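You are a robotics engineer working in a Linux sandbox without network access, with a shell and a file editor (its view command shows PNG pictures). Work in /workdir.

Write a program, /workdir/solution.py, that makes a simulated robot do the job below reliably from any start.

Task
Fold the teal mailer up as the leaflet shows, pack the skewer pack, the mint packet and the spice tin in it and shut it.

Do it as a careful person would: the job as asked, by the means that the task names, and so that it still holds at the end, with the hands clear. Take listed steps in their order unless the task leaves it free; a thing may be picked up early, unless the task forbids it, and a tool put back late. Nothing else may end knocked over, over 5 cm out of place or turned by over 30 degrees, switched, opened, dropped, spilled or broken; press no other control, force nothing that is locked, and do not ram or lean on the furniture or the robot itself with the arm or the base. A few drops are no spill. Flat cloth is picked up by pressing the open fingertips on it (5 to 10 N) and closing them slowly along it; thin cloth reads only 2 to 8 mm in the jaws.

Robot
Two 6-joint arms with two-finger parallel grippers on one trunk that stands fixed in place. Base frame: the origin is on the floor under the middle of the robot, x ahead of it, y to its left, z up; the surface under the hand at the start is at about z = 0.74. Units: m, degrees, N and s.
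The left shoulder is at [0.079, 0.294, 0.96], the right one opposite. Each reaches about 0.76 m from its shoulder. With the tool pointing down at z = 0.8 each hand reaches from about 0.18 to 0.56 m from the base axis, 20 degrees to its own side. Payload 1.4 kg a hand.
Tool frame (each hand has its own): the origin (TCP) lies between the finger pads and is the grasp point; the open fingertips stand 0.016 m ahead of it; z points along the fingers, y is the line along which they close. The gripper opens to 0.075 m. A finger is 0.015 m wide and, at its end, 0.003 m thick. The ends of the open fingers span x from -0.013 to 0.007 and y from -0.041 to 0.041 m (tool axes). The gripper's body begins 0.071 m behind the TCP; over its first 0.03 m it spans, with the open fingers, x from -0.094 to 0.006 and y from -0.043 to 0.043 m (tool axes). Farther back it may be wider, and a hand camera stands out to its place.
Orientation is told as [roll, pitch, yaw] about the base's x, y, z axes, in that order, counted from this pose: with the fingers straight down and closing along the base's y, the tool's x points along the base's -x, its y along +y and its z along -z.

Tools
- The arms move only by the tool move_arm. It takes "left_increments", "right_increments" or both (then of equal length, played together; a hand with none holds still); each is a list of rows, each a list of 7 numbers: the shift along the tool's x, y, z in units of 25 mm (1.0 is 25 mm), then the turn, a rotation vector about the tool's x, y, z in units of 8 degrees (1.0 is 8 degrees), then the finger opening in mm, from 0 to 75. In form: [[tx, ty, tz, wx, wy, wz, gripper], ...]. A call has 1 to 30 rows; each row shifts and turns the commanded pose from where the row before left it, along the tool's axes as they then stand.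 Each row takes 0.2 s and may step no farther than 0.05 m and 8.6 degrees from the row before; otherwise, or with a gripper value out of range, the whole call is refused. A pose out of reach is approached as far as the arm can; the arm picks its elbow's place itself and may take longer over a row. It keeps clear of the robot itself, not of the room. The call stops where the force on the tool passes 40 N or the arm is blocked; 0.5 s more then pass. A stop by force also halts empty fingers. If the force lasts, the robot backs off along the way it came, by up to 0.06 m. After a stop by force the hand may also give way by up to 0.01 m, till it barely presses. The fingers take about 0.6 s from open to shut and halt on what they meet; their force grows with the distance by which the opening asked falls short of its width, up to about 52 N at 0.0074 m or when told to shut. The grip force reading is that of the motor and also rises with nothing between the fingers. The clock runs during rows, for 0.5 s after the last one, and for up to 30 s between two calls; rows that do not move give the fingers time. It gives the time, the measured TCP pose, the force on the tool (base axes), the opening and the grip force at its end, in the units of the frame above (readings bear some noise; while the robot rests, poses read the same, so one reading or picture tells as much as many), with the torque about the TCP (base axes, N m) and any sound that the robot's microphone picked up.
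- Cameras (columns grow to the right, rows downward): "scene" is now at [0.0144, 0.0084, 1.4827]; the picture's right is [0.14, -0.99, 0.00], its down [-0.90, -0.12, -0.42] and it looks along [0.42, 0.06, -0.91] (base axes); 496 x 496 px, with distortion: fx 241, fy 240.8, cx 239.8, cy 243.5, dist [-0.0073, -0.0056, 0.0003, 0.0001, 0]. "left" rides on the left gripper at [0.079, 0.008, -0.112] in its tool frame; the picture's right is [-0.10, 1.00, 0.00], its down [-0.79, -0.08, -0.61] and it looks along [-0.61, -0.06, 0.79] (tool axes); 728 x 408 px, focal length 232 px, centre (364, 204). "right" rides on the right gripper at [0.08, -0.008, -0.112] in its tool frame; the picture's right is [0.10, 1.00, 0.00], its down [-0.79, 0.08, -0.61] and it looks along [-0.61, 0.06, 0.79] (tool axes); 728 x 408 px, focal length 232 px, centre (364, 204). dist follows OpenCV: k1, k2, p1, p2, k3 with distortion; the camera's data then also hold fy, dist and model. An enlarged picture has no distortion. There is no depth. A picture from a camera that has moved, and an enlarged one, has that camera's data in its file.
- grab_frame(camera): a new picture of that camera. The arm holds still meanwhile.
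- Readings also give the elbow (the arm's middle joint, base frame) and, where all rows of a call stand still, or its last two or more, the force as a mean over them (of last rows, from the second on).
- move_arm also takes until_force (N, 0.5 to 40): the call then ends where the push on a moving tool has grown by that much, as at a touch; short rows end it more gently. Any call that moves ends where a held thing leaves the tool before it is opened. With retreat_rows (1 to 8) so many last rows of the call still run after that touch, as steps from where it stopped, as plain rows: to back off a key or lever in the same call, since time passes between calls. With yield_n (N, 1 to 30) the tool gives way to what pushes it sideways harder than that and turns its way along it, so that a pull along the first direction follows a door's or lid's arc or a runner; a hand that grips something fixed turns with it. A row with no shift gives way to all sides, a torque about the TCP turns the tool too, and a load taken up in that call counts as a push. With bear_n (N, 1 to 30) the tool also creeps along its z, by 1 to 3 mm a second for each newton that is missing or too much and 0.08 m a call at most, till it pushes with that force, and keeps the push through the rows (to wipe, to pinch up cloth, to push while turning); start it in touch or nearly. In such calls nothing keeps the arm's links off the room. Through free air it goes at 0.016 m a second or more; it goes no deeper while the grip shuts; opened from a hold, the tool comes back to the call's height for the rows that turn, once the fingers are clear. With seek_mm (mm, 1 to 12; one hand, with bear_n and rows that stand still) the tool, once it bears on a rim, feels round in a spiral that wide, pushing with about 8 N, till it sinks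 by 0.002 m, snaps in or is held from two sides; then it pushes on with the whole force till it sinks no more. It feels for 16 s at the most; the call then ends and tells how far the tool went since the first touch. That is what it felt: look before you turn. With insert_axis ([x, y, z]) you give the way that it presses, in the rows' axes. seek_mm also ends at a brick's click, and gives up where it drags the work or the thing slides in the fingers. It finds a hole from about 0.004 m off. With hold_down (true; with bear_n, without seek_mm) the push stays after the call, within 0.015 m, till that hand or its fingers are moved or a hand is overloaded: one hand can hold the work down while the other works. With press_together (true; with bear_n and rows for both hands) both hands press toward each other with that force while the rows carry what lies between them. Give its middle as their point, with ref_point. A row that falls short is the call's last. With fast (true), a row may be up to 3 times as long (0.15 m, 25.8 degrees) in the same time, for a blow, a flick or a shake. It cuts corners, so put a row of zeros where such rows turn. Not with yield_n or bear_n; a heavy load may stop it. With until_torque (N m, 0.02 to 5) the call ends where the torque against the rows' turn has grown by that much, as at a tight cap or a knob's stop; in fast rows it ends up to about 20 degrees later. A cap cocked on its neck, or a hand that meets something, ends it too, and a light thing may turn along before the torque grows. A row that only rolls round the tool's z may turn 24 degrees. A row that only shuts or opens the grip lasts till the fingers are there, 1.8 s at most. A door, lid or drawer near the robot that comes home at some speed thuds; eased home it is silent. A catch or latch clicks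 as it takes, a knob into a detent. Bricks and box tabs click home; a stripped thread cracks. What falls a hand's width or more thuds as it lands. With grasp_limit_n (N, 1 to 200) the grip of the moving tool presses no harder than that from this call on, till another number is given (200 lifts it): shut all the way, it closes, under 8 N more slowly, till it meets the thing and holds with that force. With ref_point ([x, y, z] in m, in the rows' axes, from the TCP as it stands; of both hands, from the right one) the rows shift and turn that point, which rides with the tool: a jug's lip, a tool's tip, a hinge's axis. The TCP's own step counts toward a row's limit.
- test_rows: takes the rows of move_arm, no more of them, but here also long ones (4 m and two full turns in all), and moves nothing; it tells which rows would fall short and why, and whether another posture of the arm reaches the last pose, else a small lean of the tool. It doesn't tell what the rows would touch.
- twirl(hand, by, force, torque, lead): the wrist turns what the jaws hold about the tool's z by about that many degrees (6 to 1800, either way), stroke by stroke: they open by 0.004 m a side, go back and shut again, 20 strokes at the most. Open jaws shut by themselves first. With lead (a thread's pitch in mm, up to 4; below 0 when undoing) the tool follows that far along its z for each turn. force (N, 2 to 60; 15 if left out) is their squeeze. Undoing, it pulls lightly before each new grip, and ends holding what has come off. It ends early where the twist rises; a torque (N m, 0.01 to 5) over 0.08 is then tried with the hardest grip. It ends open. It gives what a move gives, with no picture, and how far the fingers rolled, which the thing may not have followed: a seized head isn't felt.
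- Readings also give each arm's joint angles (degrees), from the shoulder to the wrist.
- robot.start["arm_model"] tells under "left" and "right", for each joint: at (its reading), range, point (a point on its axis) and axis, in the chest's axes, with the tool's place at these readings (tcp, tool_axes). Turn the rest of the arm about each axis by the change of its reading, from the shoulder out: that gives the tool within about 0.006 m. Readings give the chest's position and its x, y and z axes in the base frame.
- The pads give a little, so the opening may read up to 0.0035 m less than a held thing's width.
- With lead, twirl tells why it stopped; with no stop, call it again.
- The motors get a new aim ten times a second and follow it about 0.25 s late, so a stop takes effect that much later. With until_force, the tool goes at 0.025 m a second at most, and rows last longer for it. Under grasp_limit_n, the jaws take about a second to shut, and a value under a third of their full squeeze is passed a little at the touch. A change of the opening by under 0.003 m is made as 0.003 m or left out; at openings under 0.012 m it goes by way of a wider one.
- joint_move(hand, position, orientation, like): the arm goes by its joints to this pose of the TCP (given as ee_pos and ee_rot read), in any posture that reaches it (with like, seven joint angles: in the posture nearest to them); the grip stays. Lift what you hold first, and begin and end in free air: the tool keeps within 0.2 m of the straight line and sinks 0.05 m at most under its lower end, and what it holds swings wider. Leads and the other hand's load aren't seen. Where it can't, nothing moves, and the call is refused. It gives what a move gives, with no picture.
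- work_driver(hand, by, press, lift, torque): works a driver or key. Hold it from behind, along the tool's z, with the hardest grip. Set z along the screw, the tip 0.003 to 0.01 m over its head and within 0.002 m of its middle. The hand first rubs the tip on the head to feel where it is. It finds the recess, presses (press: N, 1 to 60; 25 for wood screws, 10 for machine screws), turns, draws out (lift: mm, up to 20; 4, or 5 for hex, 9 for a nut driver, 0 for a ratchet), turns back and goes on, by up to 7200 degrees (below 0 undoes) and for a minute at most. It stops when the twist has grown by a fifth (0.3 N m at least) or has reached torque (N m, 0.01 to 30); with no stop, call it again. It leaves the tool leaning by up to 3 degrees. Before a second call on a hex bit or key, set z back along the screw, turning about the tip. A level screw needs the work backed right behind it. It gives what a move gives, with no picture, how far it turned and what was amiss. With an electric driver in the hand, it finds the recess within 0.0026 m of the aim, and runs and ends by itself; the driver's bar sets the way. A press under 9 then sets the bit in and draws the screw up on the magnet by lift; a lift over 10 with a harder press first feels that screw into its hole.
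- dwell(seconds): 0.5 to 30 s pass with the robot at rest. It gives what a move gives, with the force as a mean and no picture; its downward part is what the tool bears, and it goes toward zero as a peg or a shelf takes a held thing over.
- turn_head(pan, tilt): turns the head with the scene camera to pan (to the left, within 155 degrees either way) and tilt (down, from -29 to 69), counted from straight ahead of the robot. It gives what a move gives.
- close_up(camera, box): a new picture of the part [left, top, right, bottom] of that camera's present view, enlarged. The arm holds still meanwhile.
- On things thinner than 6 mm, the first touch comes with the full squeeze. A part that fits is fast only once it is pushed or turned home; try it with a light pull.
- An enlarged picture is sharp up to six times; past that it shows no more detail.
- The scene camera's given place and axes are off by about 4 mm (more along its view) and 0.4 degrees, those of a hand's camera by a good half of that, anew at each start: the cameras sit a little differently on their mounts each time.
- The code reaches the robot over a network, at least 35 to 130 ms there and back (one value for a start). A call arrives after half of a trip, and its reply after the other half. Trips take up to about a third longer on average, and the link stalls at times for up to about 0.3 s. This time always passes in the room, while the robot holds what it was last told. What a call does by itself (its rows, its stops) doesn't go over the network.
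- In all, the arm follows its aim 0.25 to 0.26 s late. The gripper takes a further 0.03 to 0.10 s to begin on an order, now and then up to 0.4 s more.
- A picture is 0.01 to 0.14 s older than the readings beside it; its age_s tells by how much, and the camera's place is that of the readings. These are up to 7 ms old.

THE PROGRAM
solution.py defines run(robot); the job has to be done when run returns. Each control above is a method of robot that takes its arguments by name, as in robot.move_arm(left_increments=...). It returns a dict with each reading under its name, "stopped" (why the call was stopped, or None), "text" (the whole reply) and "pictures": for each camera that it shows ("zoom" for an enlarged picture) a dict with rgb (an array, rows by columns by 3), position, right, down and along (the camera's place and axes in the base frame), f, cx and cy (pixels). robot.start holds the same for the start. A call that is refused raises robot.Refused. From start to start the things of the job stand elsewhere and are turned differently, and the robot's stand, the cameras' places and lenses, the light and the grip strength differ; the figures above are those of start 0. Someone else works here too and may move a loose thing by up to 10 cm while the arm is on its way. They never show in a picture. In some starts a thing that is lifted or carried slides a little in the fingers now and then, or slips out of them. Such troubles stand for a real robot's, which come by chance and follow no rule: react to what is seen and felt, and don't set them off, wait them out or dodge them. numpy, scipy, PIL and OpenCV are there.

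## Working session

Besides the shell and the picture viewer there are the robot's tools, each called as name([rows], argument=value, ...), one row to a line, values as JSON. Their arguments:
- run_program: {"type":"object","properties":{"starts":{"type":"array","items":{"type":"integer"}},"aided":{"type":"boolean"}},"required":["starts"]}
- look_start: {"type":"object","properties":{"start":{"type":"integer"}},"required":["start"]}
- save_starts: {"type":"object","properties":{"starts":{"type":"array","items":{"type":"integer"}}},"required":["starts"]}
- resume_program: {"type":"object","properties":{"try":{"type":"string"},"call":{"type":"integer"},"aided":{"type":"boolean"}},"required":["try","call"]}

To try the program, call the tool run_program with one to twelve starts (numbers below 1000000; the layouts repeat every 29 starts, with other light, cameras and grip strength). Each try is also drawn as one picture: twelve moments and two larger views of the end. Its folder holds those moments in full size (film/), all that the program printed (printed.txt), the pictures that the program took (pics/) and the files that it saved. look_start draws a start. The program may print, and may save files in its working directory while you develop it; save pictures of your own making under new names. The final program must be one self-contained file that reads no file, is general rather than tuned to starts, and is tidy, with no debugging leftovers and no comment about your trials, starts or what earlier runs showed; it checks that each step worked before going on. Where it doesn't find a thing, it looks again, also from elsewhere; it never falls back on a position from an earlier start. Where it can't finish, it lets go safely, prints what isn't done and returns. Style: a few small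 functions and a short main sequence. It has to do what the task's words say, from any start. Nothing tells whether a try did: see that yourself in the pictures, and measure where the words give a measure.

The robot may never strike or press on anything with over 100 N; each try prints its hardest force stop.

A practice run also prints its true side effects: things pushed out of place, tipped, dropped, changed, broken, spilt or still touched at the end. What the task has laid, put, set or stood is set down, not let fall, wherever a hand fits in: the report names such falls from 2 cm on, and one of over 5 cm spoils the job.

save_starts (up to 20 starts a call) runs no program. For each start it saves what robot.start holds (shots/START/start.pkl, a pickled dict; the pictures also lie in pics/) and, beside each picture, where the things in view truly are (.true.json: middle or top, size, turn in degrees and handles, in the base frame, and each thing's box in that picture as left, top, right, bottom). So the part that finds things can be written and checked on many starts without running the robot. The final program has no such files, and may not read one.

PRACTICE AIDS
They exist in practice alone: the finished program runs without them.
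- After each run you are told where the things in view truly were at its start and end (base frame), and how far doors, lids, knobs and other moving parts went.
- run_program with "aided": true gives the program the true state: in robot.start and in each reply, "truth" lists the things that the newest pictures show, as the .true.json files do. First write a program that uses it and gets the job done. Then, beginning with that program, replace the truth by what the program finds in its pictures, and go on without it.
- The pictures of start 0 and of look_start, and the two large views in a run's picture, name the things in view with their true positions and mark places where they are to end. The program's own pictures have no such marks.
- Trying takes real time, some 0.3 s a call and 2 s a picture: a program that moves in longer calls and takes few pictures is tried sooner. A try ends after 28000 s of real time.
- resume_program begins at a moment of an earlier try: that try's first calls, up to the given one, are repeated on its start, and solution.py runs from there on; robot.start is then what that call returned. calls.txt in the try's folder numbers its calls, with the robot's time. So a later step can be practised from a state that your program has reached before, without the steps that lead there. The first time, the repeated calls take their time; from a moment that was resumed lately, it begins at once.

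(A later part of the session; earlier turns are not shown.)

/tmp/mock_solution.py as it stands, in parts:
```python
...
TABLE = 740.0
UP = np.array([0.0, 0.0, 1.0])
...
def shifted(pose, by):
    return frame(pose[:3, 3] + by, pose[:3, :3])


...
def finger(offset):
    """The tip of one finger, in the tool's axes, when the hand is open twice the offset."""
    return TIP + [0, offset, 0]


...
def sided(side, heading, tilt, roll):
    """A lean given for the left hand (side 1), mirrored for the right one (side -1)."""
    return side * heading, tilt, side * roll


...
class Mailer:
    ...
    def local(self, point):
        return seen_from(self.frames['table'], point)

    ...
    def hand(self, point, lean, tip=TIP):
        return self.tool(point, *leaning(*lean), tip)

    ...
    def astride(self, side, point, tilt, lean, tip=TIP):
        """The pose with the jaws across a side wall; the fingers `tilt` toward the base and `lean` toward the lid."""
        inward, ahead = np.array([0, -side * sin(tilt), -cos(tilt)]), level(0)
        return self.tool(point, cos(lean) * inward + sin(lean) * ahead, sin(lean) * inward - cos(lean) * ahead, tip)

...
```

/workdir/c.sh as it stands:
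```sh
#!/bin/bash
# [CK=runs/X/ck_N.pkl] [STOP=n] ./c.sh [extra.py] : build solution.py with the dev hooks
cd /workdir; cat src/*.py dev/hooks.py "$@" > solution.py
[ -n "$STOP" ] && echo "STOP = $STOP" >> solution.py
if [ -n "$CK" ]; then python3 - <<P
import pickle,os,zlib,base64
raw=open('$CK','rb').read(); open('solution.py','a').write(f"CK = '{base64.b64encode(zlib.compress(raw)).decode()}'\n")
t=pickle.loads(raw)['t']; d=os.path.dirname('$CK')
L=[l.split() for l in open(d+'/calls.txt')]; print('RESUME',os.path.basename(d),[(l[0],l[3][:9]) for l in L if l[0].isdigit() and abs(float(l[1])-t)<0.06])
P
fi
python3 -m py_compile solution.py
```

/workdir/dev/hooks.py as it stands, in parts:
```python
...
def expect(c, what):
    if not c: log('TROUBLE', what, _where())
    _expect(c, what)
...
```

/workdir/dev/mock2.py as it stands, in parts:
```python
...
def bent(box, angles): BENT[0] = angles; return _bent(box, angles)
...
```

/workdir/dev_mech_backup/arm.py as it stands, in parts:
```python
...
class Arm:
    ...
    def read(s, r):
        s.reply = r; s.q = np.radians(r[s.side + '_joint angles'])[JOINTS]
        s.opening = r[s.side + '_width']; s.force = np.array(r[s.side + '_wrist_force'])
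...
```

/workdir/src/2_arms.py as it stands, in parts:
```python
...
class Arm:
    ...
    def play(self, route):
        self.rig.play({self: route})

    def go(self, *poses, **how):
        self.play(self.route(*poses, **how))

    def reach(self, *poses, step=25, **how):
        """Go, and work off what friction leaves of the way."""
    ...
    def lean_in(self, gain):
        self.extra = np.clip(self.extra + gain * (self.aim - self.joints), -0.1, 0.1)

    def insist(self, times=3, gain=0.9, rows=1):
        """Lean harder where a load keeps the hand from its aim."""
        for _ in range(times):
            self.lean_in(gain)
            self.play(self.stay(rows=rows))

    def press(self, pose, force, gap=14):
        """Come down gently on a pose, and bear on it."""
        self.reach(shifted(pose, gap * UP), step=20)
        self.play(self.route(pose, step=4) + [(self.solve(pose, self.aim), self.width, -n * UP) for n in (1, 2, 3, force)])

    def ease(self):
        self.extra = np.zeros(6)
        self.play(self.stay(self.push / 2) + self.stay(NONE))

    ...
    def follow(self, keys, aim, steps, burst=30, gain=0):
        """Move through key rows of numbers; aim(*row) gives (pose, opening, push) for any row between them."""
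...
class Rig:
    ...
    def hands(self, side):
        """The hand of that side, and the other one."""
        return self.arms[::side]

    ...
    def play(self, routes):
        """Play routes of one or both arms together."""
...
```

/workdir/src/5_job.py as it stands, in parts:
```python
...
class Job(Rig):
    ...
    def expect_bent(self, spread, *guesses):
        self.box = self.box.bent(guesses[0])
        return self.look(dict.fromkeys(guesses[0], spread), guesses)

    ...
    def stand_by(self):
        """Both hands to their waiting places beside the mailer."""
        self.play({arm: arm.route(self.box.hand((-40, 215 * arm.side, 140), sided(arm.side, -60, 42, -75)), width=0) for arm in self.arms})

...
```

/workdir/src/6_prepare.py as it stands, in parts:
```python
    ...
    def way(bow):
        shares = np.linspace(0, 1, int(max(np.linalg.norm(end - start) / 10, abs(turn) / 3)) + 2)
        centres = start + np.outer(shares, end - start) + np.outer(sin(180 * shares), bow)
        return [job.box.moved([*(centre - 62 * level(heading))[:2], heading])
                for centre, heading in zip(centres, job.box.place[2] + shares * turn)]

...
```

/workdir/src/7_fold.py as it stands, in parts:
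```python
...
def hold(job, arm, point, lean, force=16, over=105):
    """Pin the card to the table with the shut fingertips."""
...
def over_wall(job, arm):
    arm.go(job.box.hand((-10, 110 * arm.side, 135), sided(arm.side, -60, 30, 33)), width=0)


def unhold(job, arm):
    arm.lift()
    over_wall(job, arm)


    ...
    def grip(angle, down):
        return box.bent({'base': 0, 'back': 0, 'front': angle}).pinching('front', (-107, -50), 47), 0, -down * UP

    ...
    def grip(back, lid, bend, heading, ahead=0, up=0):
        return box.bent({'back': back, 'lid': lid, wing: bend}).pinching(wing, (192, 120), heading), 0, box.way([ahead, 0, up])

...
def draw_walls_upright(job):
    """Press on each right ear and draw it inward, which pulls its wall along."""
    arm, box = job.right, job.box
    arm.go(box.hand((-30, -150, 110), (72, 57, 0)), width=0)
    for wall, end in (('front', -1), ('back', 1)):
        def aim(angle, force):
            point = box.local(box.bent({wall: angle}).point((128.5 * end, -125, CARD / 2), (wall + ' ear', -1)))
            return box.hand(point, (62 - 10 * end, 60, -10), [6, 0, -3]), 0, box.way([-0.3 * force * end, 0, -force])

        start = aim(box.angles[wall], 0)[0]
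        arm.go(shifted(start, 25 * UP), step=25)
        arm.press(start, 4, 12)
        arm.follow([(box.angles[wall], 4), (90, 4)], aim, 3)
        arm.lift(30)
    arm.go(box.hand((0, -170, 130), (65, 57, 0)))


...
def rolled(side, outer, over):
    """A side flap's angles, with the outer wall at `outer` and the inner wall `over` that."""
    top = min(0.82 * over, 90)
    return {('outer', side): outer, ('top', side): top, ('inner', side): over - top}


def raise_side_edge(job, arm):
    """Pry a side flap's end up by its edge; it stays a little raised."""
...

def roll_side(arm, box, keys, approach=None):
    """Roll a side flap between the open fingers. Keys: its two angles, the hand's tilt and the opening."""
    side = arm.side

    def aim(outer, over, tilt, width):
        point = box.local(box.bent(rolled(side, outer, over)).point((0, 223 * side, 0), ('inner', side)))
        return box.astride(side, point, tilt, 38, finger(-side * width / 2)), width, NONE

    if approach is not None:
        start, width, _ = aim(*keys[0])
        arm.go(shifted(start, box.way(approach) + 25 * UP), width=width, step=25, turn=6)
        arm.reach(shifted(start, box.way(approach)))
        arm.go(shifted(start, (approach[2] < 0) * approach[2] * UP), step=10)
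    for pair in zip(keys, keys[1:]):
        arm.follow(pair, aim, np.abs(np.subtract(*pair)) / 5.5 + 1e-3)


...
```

```bash
cd /workdir; d=$(ls -d runs/* | tail -1); awk '/start /,0' $d/log.txt | grep -v "reach:\|raise_side\|relax" | cut -c1-170 | sed 's/<fold_side_wall:[0-9]*//'
```

```text
      start front=82.9 back=83.2 lO=90.4 lT=59.0 lI=120.5 w=8.5 g=59.2
  628 press_home:1585 L p5,97,29 e1,-3,5 w14 F-2,-1,6 | lT=64 lI=111
      down front=82.8 back=83.1 lO=89.8 lT=64.1 lI=110.6 w=13.7 g=0.7
  629 grip:289<press_home:1587 L p6,98,29 e2,-2,5 w9 F-2,-2,7 | lT=66 lI=114
      clamp front=82.8 back=83.1 lO=90.1 lT=65.7 lI=114.2 w=8.6 g=31.7
  630 ease:277<lift:280 R p11,-44,8 e3,1,3 w0 F-5,-2,5 |
  632 lift:281<unhold:1047 R p17,-41,115 e9,3,10 w0 F-1,0,-3 |
  633 over_wall:1043<unhold:1048 R p-1,-112,146 e9,-2,11 w0 F5,4,0 |
      unhold front=82.8 back=83.1 lO=90.1 lT=65.8 lI=114.1 w=8.6 g=32.3
  634 draw_walls_upright:1187<press_home:1589 R p-29,-158,105 e1,-8,-5 w0 F1,0,3 | x=434
  636 draw_walls_upright:1194<press_home:1589 R p-43,-82,89 e-4,-2,-2 w0 F2,0,3 |
  641 press:273<draw_walls_upright:1195 R p-40,-77,69 e-1,3,3 w0 F0,0,9 | rFE=95
  642 follow:306<draw_walls_upright:1196 R p-32,-79,67 e-1,2,3 w0 F-8,0,7 | front=87
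  643 ease:277<lift:280 R p-33,-78,68 e-1,2,4 w0 F-4,0,4 |
  644 lift:281<draw_walls_upright:1197 R p-28,-78,102 e4,2,8 w0 F-2,1,-3 |
  645 draw_walls_upright:1194<press_home:1589 R p51,-83,91 e-4,0,-1 w0 F-6,-4,3 |
  650 press:273<draw_walls_upright:1195 R p57,-83,70 e2,1,3 w0 F0,-2,8 |
  652 follow:306<draw_walls_upright:1196 R p53,-83,69 e5,0,5 w0 F8,1,0 | rBE=87
  653 ease:277<lift:280 R p54,-83,71 e6,1,7 w0 F5,1,-4 | back=86
  654 lift:281<draw_walls_upright:1197 R p53,-84,101 e6,0,6 w0 F-1,-2,-3 |
  655 draw_walls_upright:1198<press_home:1589 R p11,-177,133 e11,-7,3 w0 F0,1,-5 |
      drawn front=87.3 back=85.7 lO=90.1 lT=65.6 lI=114.3 w=8.6 g=32.5
  656 press_home:1595 L p5,98,27 e1,-2,3 w9 F-2,-1,12 |
      F6 front=87.3 back=85.7 lO=90.1 lT=65.6 lI=114.3 w=8.6 g=32.6
  657 press_home:1595 L p4,98,26 e0,-2,2 w9 F-2,0,14 |
      F10 front=87.3 back=85.7 lO=90.1 lT=65.7 lI=114.2 w=8.6 g=31.8
  658 press_home:1595 L p3,98,25 e-1,-2,1 w9 F0,-2,18 |
      F14 front=87.3 back=85.7 lO=90.1 lT=65.8 lI=114.1 w=8.6 g=31.9
  659 press_home:1595 L p1,99,23 e-3,-1,-1 w9 F-2,0,21 |
      F17 front=87.3 back=85.7 lO=90.1 lT=65.9 lI=114.0 w=8.6 g=32.2
  660 press_home:1599 L p-3,100,18 e-7,0,-6 w12 F0,0,3 | back=88 lT=87 lI=92 x=431 y=21  STOP stopped in row 2 (left hand): the force on the tool pass
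TROUBLE the arm stopped: stopped in row 2 (left hand): the force on the tool passed its limit at 40 N (the readings are from after the stop); the commanded pose is now th
      w12 front=87.8 back=87.9 lO=89.6 lT=87.3 lI=92.1 w=11.6 g=0.1
  663 press_home:1599 L p-8,100,13 e-6,0,-5 w9 F3,-2,14 |
      w0 front=87.8 back=87.9 lO=89.9 lT=87.1 lI=93.3 w=9.2 g=12.6
  664 press_home:1599 L p-10,99,13 e-7,-1,-6 w12 F2,-1,15 | x=429
      w12 front=87.9 back=87.9 lO=89.6 lT=87.3 lI=93.0 w=12.1 g=0.0
  665 ease:277<press_home:1601 L p-4,98,18 e-1,-1,0 w12 F-1,1,1 |
  667 grip:289<press_home:1602 L p-3,98,18 e-1,-1,0 w36 F0,0,0 | x=425 y=27 yaw=0
      open front=87.9 back=88.0 lO=89.6 lT=86.4 lI=93.0 w=36.1 g=0.0
  668 press_home:1603 L p-4,99,94 e-1,-1,0 w36 F0,1,-5 |
      up front=87.9 back=88.0 lO=89.6 lT=86.4 lI=93.0 w=36.1 g=0.1
  670 fold_side_wall:1278 L p-40,219,133 e0,4,-7 w36 F-7,-3,0 |
  671 ease:277<lift:280 R p-1,-175,129 e0,0,0 w0 F0,-1,0 |
  672 lift:281<unhold:1047 R p4,-175,236 e5,0,7 w0 F-1,2,-4 |
  674 over_wall:1043<unhold:1048 R p-14,-106,133 e-4,4,-2 w0 F-8,-3,-2 |
  678 stand_by:799 L p-45,216,137 e-5,1,-3 w0 F-4,-2,-1 R p-34,-220,141 e6,-5,1 w0 F9,-1,-1 |
678 LOOK expect_bent:791 [421.   20.5   0.6] d-4,-6,1 front=90 back=87 lFE=90 lBE=90 lW=9 lO=89 lT=89(86) lI=90(93) rFE=89(94) rBE=88 | 
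678 STEP 10 lock the right wall
  683 over_wall:1043 L p-15,107,131 e-5,-3,-4 w0 F0,1,4 |
  684 hold:1036 L p1,42,100 e-7,-2,-5 w0 F-6,4,0 |
  690 press:273<hold:1037 L p4,45,3 e-4,1,-2 w0 F0,0,20 |
690 LOOK hold:1038 [421.   20.5   0.5] d-4,-6,1 front=90 back=87 lFE=90 lBE=90 lW=9 lO=89 lT=89(86) lI=90(93) rFE=87(94) rBE=88 | 
  716 roll_side:1248 R p-9,-259,32 e-9,0,-9 w0 F2,-1,3 |
  720 roll_side:1250 R p1,-218,18 e1,1,2 w0 F1,-3,4 | rT=29 rI=7
  723 follow:306<roll_side:1252 R p3,-202,61 e3,-2,-1 w9 F5,-2,-6 | rO=16 rT=36 rI=9
  724 follow:306<roll_side:1252 R p3,-172,81 e3,-2,2 w50 F1,-4,4 | rO=40 rT=40 rI=11
  726 follow:306<roll_side:1252 R p0,-127,85 e0,1,4 w75 F-4,-4,5 | rO=65 rT=43
  728 follow:306<roll_side:1252 R p3,-85,78 e3,-1,7 w75 F-5,-5,7 | rBE=90 rO=90 rT=40
  731 follow:306<roll_side:1252 R p4,-79,66 e4,1,9 w62 F-1,-3,-3 | rT=68 rI=15
  733 follow:306<roll_side:1252 R p5,-83,51 e5,2,9 w41 F-5,-5,4 | rFE=93 rT=99 rI=28
  736 follow:306<roll_side:1252 R p4,-93,46 e4,3,9 w32 F-4,-7,3 | rFE=90 rI=58
  738 follow:306<roll_side:1252 R p7,-96,45 e7,3,11 w25 F0,3,9 | rT=89 rI=75
  740 follow:306<roll_side:1252 R p8,-98,47 e8,4,15 w17 F3,5,3 | rFE=92 rBE=92 rT=70 rI=104 x=427
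  742 follow:306<roll_side:1252 R p9,-98,47 e9,1,16 w9 F4,3,0 | rFE=90 rBE=90 rT=63 rI=116
      start back=87.4 lO=89.6 lT=86.2 lI=93.2 w=0.0 g=42.4
  743 press_home:1585 R p12,-97,40 e8,3,16 w15 F1,2,3 | rT=74 rI=98
      down back=87.4 lO=89.6 lT=86.2 lI=93.2 w=0.0 g=42.6
  744 grip:289<press_home:1591 R p12,-96,40 e8,4,16 w13 F2,3,3 | rT=71 rI=102
      clamp back=87.4 lO=89.6 lT=86.2 lI=93.2 w=0.0 g=42.8
  745 press_home:1595 R p11,-96,38 e7,4,14 w13 F0,2,8 |
      F6 back=87.4 lO=89.6 lT=86.2 lI=93.2 w=0.0 g=42.8
  746 press_home:1595 R p11,-96,38 e7,4,14 w13 F1,1,12 |
      F10 back=87.5 lO=89.6 lT=86.2 lI=93.3 w=0.0 g=42.8
  747 press_home:1595 R p10,-97,38 e6,3,14 w13 F0,1,15 |
      F14 back=87.5 lO=89.6 lT=86.2 lI=93.3 w=0.0 g=42.7
  748 press_home:1595 R p9,-98,36 e5,2,12 w13 F-2,1,18 |
      F17 back=87.5 lO=89.6 lT=86.2 lI=93.3 w=0.0 g=42.6
  750 press_home:1599 R p9,-98,36 e5,2,12 w13 F-1,2,16 | rI=104
      w12 back=87.5 lO=89.6 lT=86.2 lI=93.3 w=0.0 g=42.3
  751 press_home:1599 R p9,-98,36 e5,2,12 w13 F-1,1,17 |
      w0 back=87.6 lO=89.6 lT=86.1 lI=93.3 w=0.0 g=43.2
  752 press_home:1599 R p9,-98,36 e5,2,12 w13 F-2,0,16 |
      w12 back=87.6 lO=89.6 lT=86.1 lI=93.3 w=0.0 g=42.0
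  753 ease:277<press_home:1601 R p12,-95,40 e8,5,16 w13 F-2,-1,3 |
  755 grip:289<press_home:1602 R p11,-95,39 e7,5,15 w36 F-2,-1,0 | rO=88 rI=87
      open back=87.6 lO=89.6 lT=86.1 lI=93.3 w=0.0 g=42.2
  756 press_home:1603 R p5,-96,102 e1,4,3 w36 F0,0,-4 | rT=54 rI=60
      up front=87.7 back=87.7 lO=89.6 lT=86.1 lI=93.3 w=0.0 g=42.7
  758 fold_side_wall:1278 R p-44,-220,135 e-4,-5,-5 w36 F-7,2,0 |
  759 ease:277<lift:280 L p10,43,7 e2,-1,2 w0 F-4,2,6 |
  760 lift:281<unhold:1047 L p18,40,114 e10,-4,9 w0 F-1,1,-3 |
  762 over_wall:1043<unhold:1048 L p-6,110,142 e4,0,7 w0 F6,-2,1 |
  765 stand_by:799 L p-38,219,137 e2,4,-3 w0 F0,0,2 R p-46,-217,137 e-6,-2,-3 w0 F-6,3,0 | rO=52
765 LOOK expect_bent:791 [423.2  21.8   1.2] d-4,-6,0 front=89 back=87 lFE=90 lBE=90 lW=9 lO=89 lT=89(86) lI=90(93) rFE=90 rBE=90 rO=53 rT=41(54) rI=7
TROUBLE a side wall has not locked fold_side_wall:1283
  769 grip:289<retreat:1461 L p-38,216,139 e0,0,0 w20 F2,0,-1 |
  770 retreat:1462 L p-47,243,170 e4,3,2 w20 F0,-2,-4 |
  771 ease:277<lift:280 L p-52,241,170 e-1,2,2 w20 F0,-2,-4 |
  772 lift:281<retreat:1464 L p-46,242,243 e5,3,5 w20 F0,-1,-3 |
  774 grip:289<retreat:1461 R p-51,-217,138 e0,1,0 w20 F-2,0,0 |
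  775 retreat:1462 R p-64,-242,171 e1,-1,4 w20 F-1,1,-3 |
  776 ease:277<lift:280 R p-69,-241,171 e-5,0,4 w20 F0,2,-3 |
  777 lift:281<retreat:1464 R p-62,-241,243 e2,0,6 w20 F0,3,-2 |
  780 stand_back:795<retreat:1466 L p-257,494,217 e-1,-2,-2 w20 F-1,-7,-4 R p-292,-551,219 e0,7,-2 w20 F-3,7,-4 |
```

```bash
cd /workdir; grep -c click runs/074_start12/log.txt; cat src/4_vision.py
```

```text
0

# ---------------------------------------------------------------- pictures

CELL = 4.0
CHART = np.stack(np.meshgrid(np.arange(100, 900, CELL), np.arange(-760, 760, CELL), TABLE, indexing='ij'), -1)[:, :, 0]


def cells(points):
    """(column, row) of points on the chart of the table."""
    return ((np.asarray(points)[..., :2] - CHART[0, 0, :2]) / CELL)[..., ::-1]


def stencil(polygons):
    chart = np.zeros(CHART.shape[:2], np.uint8)
    for polygon in polygons:
        cv2.fillPoly(chart, [np.int32(8 * cells(polygon))], 1, shift=3)
    return chart


def sample(image, pixels):
    pixels = np.float32(pixels).reshape(-1, np.shape(pixels)[-2], 2)
    return cv2.remap(np.float32(image), pixels[..., 0], pixels[..., 1], cv2.INTER_LINEAR).squeeze()


class View:
    """A picture, its camera, and the edges in it where teal meets wood or the brown cut edge of the card."""

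    def __init__(self, picture):
        axes = np.array([picture['right'], picture['down'], picture['along']]).T
        self.camera = frame(1000 * np.array(picture['position']), turning(turn_of(axes)))
        self.focal, self.centre = picture['f'], np.array([picture['cx'], picture['cy']]) - 0.5
        self.size = picture['rgb'].shape[1::-1]
        red, green, blue = np.moveaxis(np.log(cv2.GaussianBlur(np.float32(picture['rgb']), (0, 0), 0.7) + 8), -1, 0)
        self.redness, self.yellowness, self.tealness = red - green, green - blue, blue - red
        self.teal = (self.tealness > 0.22) & (self.redness < -0.15)
        self.wood = (self.yellowness > 0.22) & (self.redness > 0.08)
        self.edges, self.normals = np.hsplit(np.vstack([self.find_edges(np.float32(picture['rgb']) @ [1, 0, -1]), self.find_cuts()]), 2)

    def find_edges(self, warmth):
        """Points where teal meets something warm, with their outward normals."""
        face = np.uint8(self.teal)
        rows, columns = np.nonzero(face > cv2.erode(face, cv2.getStructuringElement(cv2.MORPH_CROSS, (3, 3))))
        rows, columns = np.r_[0, 0, rows], np.r_[0, 0, columns]
        slope = np.stack(np.gradient(cv2.GaussianBlur(self.tealness, (0, 0), 1.2))[::-1], -1)[rows, columns]
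        edges, normals = np.c_[columns, rows], -slope / (np.linalg.norm(slope, axis=1, keepdims=True) + 1e-6)
        warm = np.min([sample(self.tealness, edges + out * normals) for out in (1.8, 3.3)], 0) < -0.3
        warm &= sample(self.tealness, edges + 5 * normals) < 0.1
        outs = np.arange(-1.25, 4, 0.5)
        rise = np.diff([sample(warmth, edges + out * normals) for out in outs], axis=0).clip(0.01) ** 2
        edges = edges + normals * ((outs[1:] - 0.25) @ rise / rise.sum(0))[:, None]
        return np.c_[edges, normals][warm]

    def find_cuts(self):
        """Both flanks of the thin brown lines that the card's cut edges draw on teal."""
        dy, dx = np.gradient(cv2.GaussianBlur(self.tealness, (0, 0), 1.5))
        (dyy, dxy), dxx = np.gradient(dy), np.gradient(dx, axis=1)
        across = np.arctan2(*(cv2.GaussianBlur(part, (0, 0), 2) for part in (2 * dxy, dxx - dyy))) / 2
        bend = (dxx + dyy) / 2 + np.hypot((dxx - dyy) / 2, dxy)
        off = -(dx * np.cos(across) + dy * np.sin(across)) / np.maximum(bend, 0.025)
        found = (bend > 0.025) & (np.abs(off) < 0.5)
        found[0, :2] = True
        normals = np.c_[np.cos(across[found]), np.sin(across[found])]
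        middles = np.argwhere(found)[:, ::-1] + off[found, None] * normals
        flanks = np.min([sample(self.tealness, middles + out * normals) for out in (-4.5, 4.5)], 0)
        cut = flanks > np.maximum(0.2, sample(self.tealness, middles) + 0.2)
        return np.vstack([np.c_[middles - way * self.focal / 560, way][cut] for way in (normals, -normals)])

    def pixels(self, points):
        seen = seen_from(self.camera, points)
        return self.centre + self.focal * seen[..., :2] / np.maximum(seen[..., 2:], 1)

    def ground(self, points, height=0.0):
        """Where the sight lines through points meet the level `height` over the table."""
        eye = self.camera[:3, 3]
        return eye + (points - eye) * (TABLE + height - eye[2]) / (points[..., 2:] - eye[2])

    def spots(self, pixels, height=0.0):
        return self.ground(carry(self.camera, np.c_[pixels - self.centre, np.full(len(pixels), self.focal)]), height)

    def chart(self, image):
        return sample(image, self.pixels(CHART))


def match(view, box, gate):
    """Pair the picture's edge points with rim points of the mailer that lie within `gate` pixels and run alike.

    Gives the rim points' numbers, the edge points, the rims' normals and each pair's weight."""
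    eye = view.camera[:3, 3]
    shown = np.flatnonzero(box.rims_in_sight(eye))
    rim, inside = view.pixels(box.rims(eye)[shown]), view.pixels(box.rims(eye, 1.0)[shown])
    normals = (view.pixels(box.rims(eye, 0, 1.0)[shown]) - rim)[:, ::-1] * [1, -1]
    normals *= np.sign((normals * (rim - inside)).sum(1, keepdims=True)) / (np.linalg.norm(normals, axis=1, keepdims=True) + 1e-9)
    reach = gate + 3
    far, nearest = cKDTree(np.c_[rim, reach * normals]).query(np.c_[view.edges, reach * view.normals], distance_upper_bound=reach)
    nearest, edges = nearest[np.isfinite(far)], view.edges[np.isfinite(far)]
    miss = ((rim[nearest] - edges) * normals[nearest]).sum(1)
    return shown[nearest], edges, normals[nearest], 1 / (1 + (2.5 * miss / gate) ** 2)


def explained(view, box, gate=3):
    return match(view, box, gate)[3].sum()


def align(view, state, guess, spread, gates):
    """Fit numbers to the picture's edges. state(numbers) places the view's camera and gives the mailer.

    Gives the numbers and their covariance."""
    numbers, spread = np.array(guess, float), np.array(spread, float)
    for gate in gates:
        rims, edges, normals, weight = match(view, state(numbers), gate)

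        def misses(trial):
            points = state(trial).rims(view.camera[:3, 3])[rims]
            return ((view.pixels(points) - edges) * normals).sum(1)

        now, weight = misses(numbers), weight / gate ** 2
        slopes = np.array([misses(numbers + change) - now for change in np.diag(spread / 1000)]) * 1000
        covariance = np.linalg.inv(slopes * weight @ slopes.T + np.eye(len(spread)))
        numbers -= spread * (covariance @ (slopes * weight @ now + (numbers - guess) / spread))
    state(numbers)
    return numbers, covariance * np.outer(spread, spread)


def rough_place(view, box, turns):
    """The place at which the mailer's outline covers most teal and least wood."""
    score, found = np.pad(view.chart(1.0 * view.teal - view.wood), 80), []
    for turn in turns:
        trial = box.moved(box.place + [0, 0, turn])
        shape = np.float32(stencil([view.ground(trial.corners(name)) for name in PANELS]))
        _, best, _, (column, row) = cv2.minMaxLoc(cv2.matchTemplate(score, shape, cv2.TM_CCORR))
        found.append((best, *(trial.place + [CELL * (row - 80), CELL * (column - 80), 0])))
    return box.moved(max(found)[1:])


def fit_mailer(view, box, loose):
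    """Fit the mailer's place, and the angles of the `loose` panels, each within about the degrees given."""
    def state(numbers):
        return box.moved(numbers[:3]).bent(dict(zip(loose, numbers[3:])))

    numbers, spread = np.r_[box.place, [box.angles[name] for name in loose]], np.r_[20, 20, 8, list(loose.values())]
    numbers = align(view, state, numbers, np.r_[spread[:3], np.minimum(spread[3:], 1)], (12, 8, 5))[0]
    for i in np.flatnonzero(spread[3:] > 3) + 3:
        changes = np.arange(0, 2 * spread[i], 2.5)
        trials = [(explained(view, state(numbers + change * np.eye(len(numbers))[i]), 5) - 4 * (change / spread[i]) ** 2, change)
                  for change in np.r_[changes, -changes[1:]]]
        numbers[i] += max(trials)[1]
    return state(align(view, state, numbers, np.minimum(spread, 4), (5, 3, 2, 2))[0])


def find_mailer(view, box, loose, turns=range(-30, 31, 6)):
    """The mailer as the view shows it, be it where it was or elsewhere."""
    found, other = fit_mailer(view, box, loose), rough_place(view, box, turns)
    if (np.abs(other.place - found.place) > [12, 12, 6]).any():
        other = fit_mailer(view, other, loose)
        found = other if explained(view, other) > 1.1 * explained(view, found) else found
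    return found.moved([*found.place[:2], wrapped(found.place[2])])


def sight_camera(view, box, guess, spread=(20, 20, 20, 0.1, 0.1, 0.1), gates=(60, 45, 30, 20, 12, 8, 5, 3, 2, 2)):
    """The pose from which a camera truly sees the mailer, and its covariance (in the camera's axes)."""
    def state(six):
        view.camera = guess @ nudge(six)
        return box

    covariance = align(view, state, np.zeros(6), spread, gates)[1]
    return view.camera, covariance


def calibrate(arm, box, shots):
    """Find an arm's errors, and its camera's place on the hand, from (joints, view) shots of the flat blank."""
    mount = np.linalg.inv(arm.forward(shots[0][0])[0]) @ shots[0][1].camera
    spread, unsteady = np.repeat([0.06, 0.06, 15, 2.5, 0.005], 3), np.diag(np.repeat([1.2, 0.004], 3) ** 2)

    def cameras(numbers):
        return [arm.truly(joints, numbers[:9]) @ mount @ nudge(numbers[9:]) for joints, _ in shots]

    def misses(numbers):
        return np.concatenate([np.linalg.solve(np.linalg.cholesky(covariance + unsteady), np.concatenate(step_between(seen, camera)))
                               for (seen, covariance), camera in zip(sights, cameras(numbers))] + [numbers / spread])

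    numbers = np.r_[arm.errors, np.zeros(6)]
    for _ in range(2):
        sights = [sight_camera(view, box, camera) for (_, view), camera in zip(shots, cameras(numbers))]
        fit = least_squares(misses, numbers, x_scale=spread, loss='cauchy', f_scale=2.5, max_nfev=25)
        numbers = fit.x
    expect(np.median(np.abs(fit.fun)) < 1.2, f'the {arm.name} camera gives no steady sight of the blank')
    arm.errors, arm.mount = numbers[:9], mount @ nudge(numbers[9:])


def table_top(view, box):
    """The free part of the table, on the chart, and the x of its near edge."""
    coloured = np.uint8(view.chart((view.yellowness > 0.22) | (view.redness > 0.3) | view.teal) > 0.5)
    solid = cv2.morphologyEx(cv2.morphologyEx(coloured, cv2.MORPH_CLOSE, np.ones((3, 3))), cv2.MORPH_OPEN, np.ones((15, 15)))
    patches = cv2.connectedComponents(solid)[1]
    top = binary_fill_holes(patches == np.median(patches[stencil([box.corners('back')]) > 0]))
    edge = np.median(CHART[top.argmax(0)[top.any(0)], 0, 0]) + 8
    return top & (CHART[..., 0] > edge), edge


GOODS = {'skewer pack': (158, 36, 16), 'mint packet': (95, 52, 16), 'spice tin': (85, 55, 17)}  # in the order of packing
HIDDEN = 215  # nearer than this, the robot's own body may hide part of a thing


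def colour_of(view, name):
    return {'skewer pack': (view.yellowness > 0.6) & (view.redness > 0.1) & (view.redness < 0.43),
            'mint packet': (view.yellowness > 0.24) & (view.redness < 0.03),
            'spice tin': view.redness > 0.43}[name]


def outline_of(name, place, margin=0):
    half = np.array(GOODS[name][:2]) / 2 + margin
    return carry(frame([*place[:2], 0], turning(np.radians(place[2]) * UP)), [(*half * way, 0) for way in ((1, 1), (-1, 1), (-1, -1), (1, -1))])


def find_good(view, name, height=0):
    """Places (x, y, heading) of patches that have the colour and size of one of the goods, lying `height` over the table."""
    length, width, thickness = GOODS[name]
    mask = cv2.morphologyEx(np.uint8(colour_of(view, name)), cv2.MORPH_OPEN, np.ones((3, 3)))
    mask = cv2.morphologyEx(mask, cv2.MORPH_CLOSE, np.ones((7, 7)))
    for contour in sorted(cv2.findContours(mask, cv2.RETR_EXTERNAL, cv2.CHAIN_APPROX_NONE)[0], key=cv2.contourArea, reverse=True):
        spots = view.spots(contour[:, 0], height + thickness / 2)[:, :2]
        centre, sides, heading = cv2.minAreaRect(np.float32(spots))
        least = (25, 20) if spots[:, 0].min() < HIDDEN else (length - 11, width - 11)
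        if least[0] < max(sides) < length + 19 and least[1] < min(sides) < width + 19:
            yield np.array([*centre, heading + 90 * (sides[1] > sides[0])])
```

```bash
cd /workdir && python3 - <<'E'
p='src/7_fold.py'; s=open(p).read()
a=s.index('def roll_side(')
s=s[:a]+'''# A side flap's two angles, the hand's tilt, the opening and the downward force. The force slides the fingers deep, and
# the outward tilt lets the inner wall rise as its tabs ride over the base.
ROLL_UP = [(0, 25, 50, 0, 0), (20, 38, 57, 10, 0), (45, 42, 60, 50, 0), (70, 45, 60, 75, 0), (90, 55, 58, 75, 0), (90, 90, 37, 63, 0)]
ROLL_BACK = [(45, 112, 60, 75, 0), (70, 112, 42, 70, 0), (90, 112, 22, 52, 0)]
ROLL_IN = [(90, 135, 7, 42, 6), (90, 148, -5, 38, 12), (90, 160, -13, 32, 0), (90, 170, -13, 24, 0), (90, 180, -13, 16, 0), (90, 180, -4, 9, 0)]


def roll_side(job, arm):
    """Roll a side flap up and over the ears between the open fingers."""
    box, side = job.box, arm.side

    def aim(outer, over, tilt, width, down):
        point = box.local(box.bent(rolled(side, outer, over)).point((0, 223 * side, 0), ('inner', side)))
        return box.astride(side, point, tilt, 38, finger(-side * width / 2)), width, -down * UP

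    keys = ROLL_BACK if box.angles['top', side] + box.angles['inner', side] > 85 else ROLL_UP
    keys = [key for key in keys if key[0] > box.angles['outer', side] - 15] + ROLL_IN
    (start, width, _), out = aim(*keys[0]), box.way([0, 40 * side, 0])
    start = shifted(start, (8 if keys[0][0] else -4) * UP)
    arm.go(shifted(start, out + 25 * UP), width=width, step=25, turn=6)
    arm.reach(shifted(start, out))
    arm.go(start, step=10)
    arm.glide(keys, aim)


def press_home(job, arm):
    """Bear on a rolled side wall; the squeeze brings its tabs over the slots, and as it slackens they click in."""
    job.heard = ''
    for force in (14, 17, 17):
        with suppress(Trouble):  # the sudden give can stop the arm, and drown the click
            arm.play([(arm.aim, width, -force * UP) for width in (0, 0, 0, 0, 12, 12, 12)])
        if 'click' in job.heard:
            break
    arm.ease()
    arm.grip(36)
    arm.go(shifted(arm.goal, 75 * UP), step=25)


def fold_side_wall(job, side):
    arm, holder = job.hands(side)
    over_wall(job, holder)
    box = hold(job, holder, (8, -44 * side), sided(side, 62, 30, -29))
    if box.point((0, 249 * side, 0), ('inner', side))[2] < TABLE + 18:
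        raise_side_edge(job, arm)
    roll_side(job, arm)
    arm.go(box.astride(side, (4, 100 * side, 22), 0, 41), step=4)
    if holder is job.right:  # leaning walls lift the ears, which would prop the side wall; clamped, they stay down
        arm.grip(0, 9)
        unhold(job, holder)
        draw_walls_upright(job)
    press_home(job, arm)
    arm.go(box.hand((-40, 215 * side, 140), sided(side, -60, 42, -75)))
    if holder is job.left:
        unhold(job, holder)
    job.stand_by()
    job.box = box.bent({'front': 88, 'back': 88, ('front ear', side): 90, ('back ear', side): 90})
    box = job.expect_bent(8, rolled(side, 90, 180), {('outer', side): 50, ('top', side): 50, ('inner', side): 63})
    expect(box.angles['outer', side] > 83, 'a side wall has not locked')
'''
s=s.replace("arm.follow([(box.angles[wall], 4), (90, 4)], aim, 3)","arm.follow([(box.angles[wall], 5), (92, 5)], aim, 3)")
open(p,'w').write(s)
p='src/2_arms.py'; s=open(p).read()
s=s.replace('''            self.lean_in(gain)


class Rig''','''            self.lean_in(gain)

    def glide(self, keys, aim):
        """Follow the keys in six rows from each to the next."""
        for pair in zip(keys, keys[1:]):
            self.follow(pair, aim, np.abs(np.subtract(*pair)) / 5.5 + 1e-3)


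class Rig''')
open(p,'w').write(s)
p='src/8_pack.py'; s=open(p).read()
s=s.replace('''    for pair in zip(keys, keys[1:]):
        arm.follow(pair, aim, np.abs(np.subtract(*pair)) / 5.5 + 1e-3)
''','''    arm.glide(keys, aim)
''')
open(p,'w').write(s)
E
cat m.sh; STEPS='[9,10]' STATE=1 ./m.sh 0 2>&1 | tail -20
```

```text
#!/bin/bash
# [PLACE='[420,0,0]'] [ONLY=1] ./m.sh [start] : dry run of src on the mock
cd /workdir; cat src/*.py > /tmp/mock_solution.py; python3 dev/mock2.py "$@" 2>&1 | tail -${T:-40} | cut -c1-200
draw_walls_upright TRUNK CMD 0 right at 1192,1199,1200,1201
draw_walls_upright ELBOW 11 right at 1199,1200,1201
draw_walls_upright table -31 right cam at 1199,1200,1201
draw_walls_upright hit ('inner', -1) 0 right cam 0 at 1199,1200,1201
draw_walls_upright hit ('wing', -1) 0 right body 0 at 1201,1202
glide arms 11 l3-l3 at 312
fold_side_wall hit ('top', 1) 0 left body 90 at 1288
Traceback (most recent call last):
  File "/workdir/dev/mock2.py", line 88, in <module>
    try: run(r)
         ~~~^^^
  File "solution.py", line 1502, in run
  File "<string>", line 50, in carry_out
  File "solution.py", line 1290, in fold_side_wall
  File "<string>", line 38, in grip
KeyError: "local variable ''name'' is not defined"
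```

```bash
cd /workdir && cat dev/mock2.py
```

```text
"""dry run of solution.py on an ideal robot: python3 dev/mock2.py [start]"""
import sys, json, pickle, numpy as np, os
os.chdir('/tmp')
MOCK = True
exec(compile(open('/tmp/mock_solution.py').read(), 'solution.py', 'exec'))
n = int(sys.argv[1]) if len(sys.argv) > 1 else 0
exec(open('/workdir/dev/geo2.py').read())
_play = Rig.play; worst = {}; TRACE = {}; BENT = [None]; LOW = []
def where():
    f = sys._getframe(2)
    while f.f_code.co_name in ('go', 'reach', 'play', 'route', '<listcomp>', '<lambda>', '<dictcomp>', 'insist', 'follow', 'press', 'lift', 'ease', 'let_go', 'pinch', 'solve', 'logged', 'together'): f = f.f_back
    return f'{f.f_code.co_name}:{f.f_lineno}<{f.f_back.f_code.co_name}:{f.f_back.f_lineno}'
def _check(g, state, box, key):
    P = {a: arm_pts(a, q, w) for a, (q, w, f) in state.items()}
    C = {a: arm_pts(a, q + a.forward(q)[1][:3].T @ f / STIFFNESS + np.where(a.drift > 0, FRICTION[0], -FRICTION[1]) * a.drift, w) for a, (q, w, f) in state.items()}
    def note(kind, d, lim, what):
        if d < lim and d < worst.get((key, kind), (9e9,))[0]: worst[key, kind] = (d, what)
    for a, (q, w, f) in state.items(): note('ELBOW', 175 - np.degrees(q[2]), 19, a.name)
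    d, a, b = gap(*P.values()); note('arms', d, 20, f'{a}-{b}')
    d, a, b = gap(*C.values()); note('ARMS CMD', d, 12, f'{a}-{b}')
    note('FOREARM CMD', forearm(*C.values()), 45, '')
    for a, parts in C.items():
        X = np.vstack([v for k, v in parts.items() if k != 'l1']); note('TRUNK CMD', np.maximum(np.hypot(X[:, 0], np.maximum(abs(X[:, 1]) - 280, 0)) - 160, X[:, 2] - 920).min(), 22, a.name)
    for a, parts in P.items():
        for k, X in parts.items():
            if box is not None: LOW.append((key, box.local(X[X[:, 2] < TABLE + 24])))
            if k == 'finger': X = X.reshape(2, len(FINGER), 3)[:, FINGER[:, 2] < -25].reshape(-1, 3)
            if k != 'l1': note('table', X[:, 2].min() - 740, 8, a.name + ' ' + k)
            if box is not None and k != 'l1':
                for nme, panel in PANELS.items():
                    Y = seen_from(box.frame(nme), X); Y = Y[abs(Y[:, 2] - 1.5) < 5]
                    if len(Y) and panel.covers(Y).any(): note(f'hit {nme}', abs(Y[panel.covers(Y), 2] - 1.5).min(), 5, a.name + ' ' + k + f' {box.angles[nme]:.0f}')
def play(g, routes):
    n = max(map(len, routes.values())); key = where()
    for i in sorted({*range(0, n, 2), n - 1}):
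        st = {a: routes[a][min(i, len(routes[a]) - 1)] if a in routes else a.stay()[0] for a in g.arms}
        box = globals().get('TRUE', [None])[0]
        for q, _, _ in st.values():
            if q.tobytes() in TRACE and box is not None: box = TRUE[0] = box.bent(TRACE[q.tobytes()])
        os.environ.get('FAST') or _check(g, st, box, key)
    return _play(g, routes)
Rig.play = play
_solve = Arm.solve; _bent = Mailer.bent
def bent(box, angles): BENT[0] = angles; return _bent(box, angles)
Mailer.bent = bent
def solve(a, T, q, *k, **kw):
    try: q = _solve(a, T, q, *k, **kw)
    except Trouble:
        if not (k or kw): print('UNREACHABLE', where(), a.name, T[:3, 3].round(), T[:3, 2].round(2), np.degrees(q).round())
        raise
    if sys._getframe(1).f_code.co_name == 'follow' and BENT[0]: TRACE[q.tobytes()] = BENT[0]
    BENT[0] = None
    turned = np.degrees(np.linalg.norm(step_between(a.forward(q)[0], T)[1])); key = (where(), 'leaned')
    if turned > 3 and turned > worst.get(key, (0,))[0] and not (k or kw): worst[key] = (turned, a.name + str(np.degrees(q).round()))
    return q
Arm.solve = solve
class Robot:
    Refused = RuntimeError
    def __init__(s):
        s.start = pickle.load(open(f'/workdir/shots/{n}/start.pkl', 'rb')); T = {}
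        for c in ('scene', 'left', 'right'):
            for t in json.load(open(f'/workdir/shots/{n}/pics/000_{c}.true.json'))['things']: T[t['name']] = t
        s.things = T; s.r = dict(s.start); s.t = 0; s.rig = Rig(s)
        s.q = {a: a.joints for a in s.rig.arms}; s.qc = dict(s.q); s.cmd = {a: a.order for a in s.rig.arms}
    def move_arm(s, **kw):
        for a in s.rig.arms:
            h = a.name
            for r in kw.get(h + '_increments', []):
                assert np.linalg.norm(r[:3]) <= 2 and np.linalg.norm(r[3:6]) <= 8.6 / 8 and 0 <= r[6] <= 75, r
                s.cmd[a] = s.cmd[a] @ nudge(np.r_[np.array(r[:3]) * 25, np.radians(np.array(r[3:6]) * 8)])
                lim = a.limits.copy(); a.limits = lim - MARGIN
                try: s.qc[a] = _solve(a, s.cmd[a], s.qc[a], 2)
                except Trouble: print('MOCK short', h, s.cmd[a][:3, 3])
                a.limits = lim
                s.q[a] = np.clip(s.q[a], s.qc[a] - FRICTION[0], s.qc[a] - FRICTION[1]); s.r[h + '_width'] = max(r[6], 2.5) / 1000
            F = a.forward(s.q[a])[0]; s.r[h + '_ee_pos'] = list(F[:3, 3] / 1000); s.r[h + '_ee_rot'] = list(Rotation.from_matrix(F[:3, :3] * [-1, 1, -1]).as_euler('xyz', degrees=True))
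            s.r[h + '_joint angles'] = list(np.insert(np.degrees(s.q[a]), 2, 0))
        s.t += 0.6 + 0.2 * max(len(kw.get(h + '_increments', [])) for h in ('left', 'right')); s.r['time_s'] = round(s.t, 1); s.r['sound'] = 'click, click'
        return dict(s.r)
    def dwell(s, seconds): s.t += seconds; return dict(s.r)
    def joint_move(s, **kw): return dict(s.r)
    def turn_head(s, **kw): return dict(s.r)
    def grab_frame(s, camera): return {'pictures': {camera: s.start['pictures'][camera]}}
    def close_up(s, camera, box): return {'pictures': {'zoom': s.start['pictures'][camera]}}
if os.path.exists('log.txt'): os.remove('log.txt')
r = Robot()
if os.path.exists('/workdir/dev/mockhooks.py') and 'Job' in globals(): exec(open('/workdir/dev/mockhooks.py').read())
try: run(r)
finally:
    G = {}
    for (k, kind), (d, what) in worst.items():
        if kind.startswith('hit') and os.environ.get('NOHIT'): continue
        if kind.startswith('hit') and 'finger' in what and not os.environ.get('ALL'): continue
        G.setdefault((k.split(':')[0], kind, what.split('[')[0] if kind == 'leaned' else ' '.join(what.split()[:2])), []).append((d, k.split(':')[1].split('<')[0] + ('<' + k.split('<')[1] if k.split(':')[0] in ('hold', 'push_flap') else ''), what))
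    for (f, kind, w), L in G.items(): print(f, kind, round((max if kind == 'leaned' else min)(L)[0]), L[0][2], 'at', ','.join(sorted({l[1] for l in L})))
    pickle.dump(LOW, open('/tmp/low.pkl', 'wb'))
print('mock ok', round(r.t), 's')
```

```bash
cd /workdir && cat dev/mockhooks.py
```

```text
TRUE=[None]; ONLY=os.environ.get('ONLY'); FROM=os.environ.get('FROM'); PLACE=os.environ.get('PLACE'); STROKES=[]
def _survey(job):
    T=r.things; m=T['teal mailer']; job.box=TRUE[0]=Mailer([1000*m['centre'][0],1000*m['centre'][1],wrapped(m['yaw']+90)])
    job.goods={k:np.array([1000*T[k]['centre'][0],1000*T[k]['centre'][1],T[k]['yaw']+(90 if k!='x' else 0)]) for k in GOODS}
    v=View(r.start['pictures']['scene']); w=np.uint8(v.chart(v.wood)>.5); w=cv2.morphologyEx(w,cv2.MORPH_OPEN,np.ones((15,15)))
    k,L,st,_=cv2.connectedComponentsWithStats(w); keep=[i for i in range(1,k) if st[i,4]>500 and st[i,0]<330]; P=CHART[np.isin(L,keep)]
    lo,hi=P.min(0),P.max(0); lo[1]=min(lo[1],hi[1]-1190); job.edge=lo[0]+8; job.table=((CHART>=lo)&(CHART<=hi)).all(-1)&(CHART[...,0]>job.edge)
    x=pickle.load(open('/workdir/dev/leaflets.pkl','rb'))[n][0]
    job.table&=stencil([carry(frame([10*x[0],10*x[1],0],turning(np.radians(x[2])*UP)),[(-97,-210,0),(-97,210,0),(400,210,0),(400,-210,0)])])==0
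    job.stand_back(); globals()['JOB']=job
def _look(job,loose=(),guesses=0):
    if END[0] is not None: job.box=END[0]; END[0]=None
    TRUE[0]=job.box; return job.box
END=[None]; _ls=longest_stroke
def longest_stroke(job,way):
    t=_ls(job,way); END[0]=way[len(t[job.left])-1]; return t
INBOX={}
def lies_in_box(job,name):
    INBOX[name]=INBOX.get(name,-1)+1
    return [None,np.array([3,9.]),np.zeros(2)][INBOX[name]]
def _find(job,name): return job.goods[name]
Job.look=_look; Job.find=_find; Job.picture=lambda job,c:None
_slide=slide
def slide(job,tracks):
    _slide(job,tracks); P=list(tracks.values())
    if len(P)==1:
        k=min(job.goods,key=lambda k:np.linalg.norm(job.goods[k][:2]-P[0][0,:2])); job.goods[k]=job.goods[k]+[*(P[0][-1]-P[0][0])[:2],0]; STROKES.append(f'{k[:4]}>{job.goods[k][:2].round()}')
    else: os.environ.get('V') and print([t[[0,-1],:2].round().tolist() for t in P]); STROKES.append(f's{len(P[0])}/{np.linalg.norm(P[0][0]-P[1][0]):.0f}/{max(outward(a,t)[0].max() for a,t in tracks.items()):.0f}')
_way=way_to
def way_to(job,place):
    w=_way(job,place); c=clash(footprint(*w[1:]),obstacles(job))
    if c: STROKES.append(f'CLASH{c}')
    return w
calibrate=lambda *a:None
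_grip=Arm.grip
def grip(a,width,limit=200):
    _grip(a,width,limit)
    if limit<200: HELD[0]=GOODS[sys._getframe(1).f_locals['name']][1]
    else: HELD[0]=0
Arm.grip=grip; HELD=[0]; Arm.opening=property(lambda a:max(HELD[0],1000*a.rig.reply[a.name+'_width']))
def _jump(job):
    job.box=TRUE[0]=Mailer(eval(PLACE)); job.goods={'skewer pack':np.array([330,-430,0.]),'mint packet':np.array([330,480,20.]),'spice tin':np.array([430,480,100.])}
    if os.environ.get('STATE'): job.box=TRUE[0]=job.box.bent({'front':84,'back':85,**both('front ear',90),**both('back ear',90),('wing',1):12}); job.stand_by()
def _report(job): print(n,'edge',round(job.edge),'at',job.box.place.round(),*STROKES)
STEPS[0]=('survey',_survey)
if PLACE: STEPS[1:3]=[('jump',_jump)]
if ONLY: STEPS[1:]=[STEPS[2]]
STEPS.insert(2 if ONLY or PLACE else 3,('report',_report))
def carry_out(job,step):
    try: step(job)
    except Trouble as t: print('TROUBLE',t); return False
    return True

if os.environ.get('STEPS'): STEPS[3:]=[STEPS[i] for i in eval(os.environ['STEPS'])]
```

```bash
cd /workdir && sed -i "s/HELD\[0\]=GOODS\[sys._getframe(1).f_locals\['name'\]\]\[1\]/HELD[0]=GOODS.get(sys._getframe(1).f_locals.get('name'),(0,0))[1]/" dev/mockhooks.py && PLACE='[430,0,0]' STEPS='[9,10,11,12,13,14,15,16,17]' STATE=1 ./m.sh 0 2>&1 | tail -32
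```

```text
0 edge 204 at [430.   0.   0.]
The mailer is folded, packed and shut.
glide arms 11 l3-l3 at 312
fold_side_wall hit ('top', 1) 0 left body 90 at 1288
unhold hit ('inner', 1) 4 left body 90 at 1052
over_wall hit ('inner', 1) 4 left body 90 at 1048
draw_walls_upright hit ('inner', 1) 4 left body 90 at 1192,1199,1200,1201,1202,1203
draw_walls_upright hit ('wing', -1) 0 right body 0 at 1201,1202
press_home hit ('outer', 1) 3 left body 90 at 1276
press_home hit ('top', 1) 0 left body 90 at 1276
fold_side_wall hit ('top', -1) 0 right body 90 at 1288
press_home hit ('outer', -1) 3 right body 90 at 1276
press_home hit ('top', -1) 0 right body 90 at 1276
set_down hit tuck 5 right l3 0 at 1333
take hit tuck 1 left l3 0 at 1322,1323
set_down hit tuck 4 left l3 0 at 1331
fold_tuck leaned 5 right[  12.   39.  140.  -85.   23. -109.] at 1406,1408
mock ok 442 s
```

```bash
cd /workdir && CK=runs/070_start12/ck_9.pkl ./c.sh
```

```text
RESUME 070_start12 [('387', 'move_arm')]
```

resume_program(try="070_start12", call=387, aided=true)

```text
start 12: the program ran to its end; ended at 697 s after 93 calls; force stops 0; side effects: none; picture: runs/075_start12/film.png
truly, at the start (base frame, m): teal mailer middle [0.276, 0.117, 0.741], turned -91.0 degrees; skewer pack middle [0.376, -0.327, 0.748], turned -115.0 degrees; teal mailer inside top [0.28, 0.117, 0.743], turned -91.0 degrees; mint packet middle [0.438, 0.386, 0.748], turned 128.0 degrees; spice tin middle [0.227, 0.463, 0.748], turned 122.0 degrees; teal mailer right outer wall middle [0.274, -0.022, 0.741], turned to 0.0 degrees (shut 90.0, open 0.0); teal mailer right front ear middle [0.178, -0.009, 0.741], turned to -0.0 degrees (shut 90.0, open 0.0); teal mailer right wall top middle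 [0.273, -0.061, 0.741], turned to 0.0 degrees (shut 90.0, open 0.0); teal mailer front wall middle [0.179, 0.119, 0.741], turned to 0.0 degrees (shut 90.0, open 0.0); teal mailer right back ear middle [0.37, -0.012, 0.741], turned to 0.0 degrees (shut 90.0, open 0.0); teal mailer back wall middle [0.373, 0.115, 0.741], turned to -0.0 degrees (shut 90.0, open 0.0); teal mailer right inner wall middle [0.273, -0.099, 0.741], turned to 0.0 degrees (shut 90.0, open 0.0); teal mailer left inner wall middle [0.28, 0.333, 0.741], turned to 0.0 degrees (shut 90.0, open 0.0); teal mailer left wall top middle [0.279, 0.295, 0.741], turned to 0.0 degrees (shut 90.0, open 0.0); teal mailer right lid wing middle [0.467, -0.005, 0.741], turned to 0.0 degrees (shut 90.0, open 0.0); teal mailer left outer wall middle [0.278, 0.256, 0.741], turned to 0.0 degrees (shut 90.0, open 0.0)
truly, at the end (base frame, m): teal mailer middle [0.299, 0.137, 0.802], turned -113.0 degrees; skewer pack middle [0.375, -0.426, 0.748], turned -116.0 degrees; teal mailer inside top [0.301, 0.136, 0.799], turned -113.0 degrees; mint packet middle [0.483, 0.441, 0.748], turned 129.0 degrees; spice tin middle [0.287, 0.47, 0.748], turned 121.0 degrees; teal mailer left front ear middle [0.368, 0.217, 0.848], turned to 87.9 degrees (shut 90.0, open 0.0); teal mailer left outer wall middle [0.374, 0.24, 0.807], turned to 52.1 degrees (shut 90.0, open 0.0); teal mailer left wall top middle [0.411, 0.248, 0.812], turned to 38.5 degrees (shut 90.0, open 0.0); teal mailer left inner wall middle [0.412, 0.212, 0.814], turned to 70.3 degrees (shut 90.0, open 0.0); teal mailer left back ear middle [0.38, 0.213, 0.769], turned to 84.9 degrees (shut 90.0, open 0.0); teal mailer front wall middle [0.321, 0.127, 0.874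], turned to 80.7 degrees (shut 90.0, open 0.0)
truly, parts that move: teal mailer right outer wall turns from 90 (shut) to 0 (open) degrees: 0 at the start, 0 to 0.1 on the way, 0 at the end; teal mailer right front ear turns from 90 (shut) to 0 (open) degrees: -0 at the start, -0 to 93.5 on the way, 92.5 at the end; teal mailer right wall top turns from 90 (shut) to 0 (open) degrees: 0 at the start, -0.1 to 1.2 on the way, 1 at the end; teal mailer front wall turns from 90 (shut) to 0 (open) degrees: 0 at the start, 0 to 91.2 on the way, 80.7 at the end; teal mailer right back ear turns from 90 (shut) to 0 (open) degrees: 0 at the start, 0 to 92 on the way, 89.2 at the end; teal mailer back wall turns from 90 (shut) to 0 (open) degrees: -0 at the start, -0 to 90.3 on the way, 81 at the end; teal mailer right inner wall turns from 90 (shut) to 0 (open) degrees: 0 at the start, 0 to 1 on the way, 1 at the end; teal mailer left inner wall turns from 90 (shut) to 0 (open) degrees: 0 at the start, 0 to 121.8 on the way, 70.3 at the end
the mailer is not to be made out
Not done: lock the left wall, lock the right wall, pack the skewer pack, pack the mint packet, pack the spice tin, fold the tuck flap, fold the left wing, fold the right wing, shut the lid
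```

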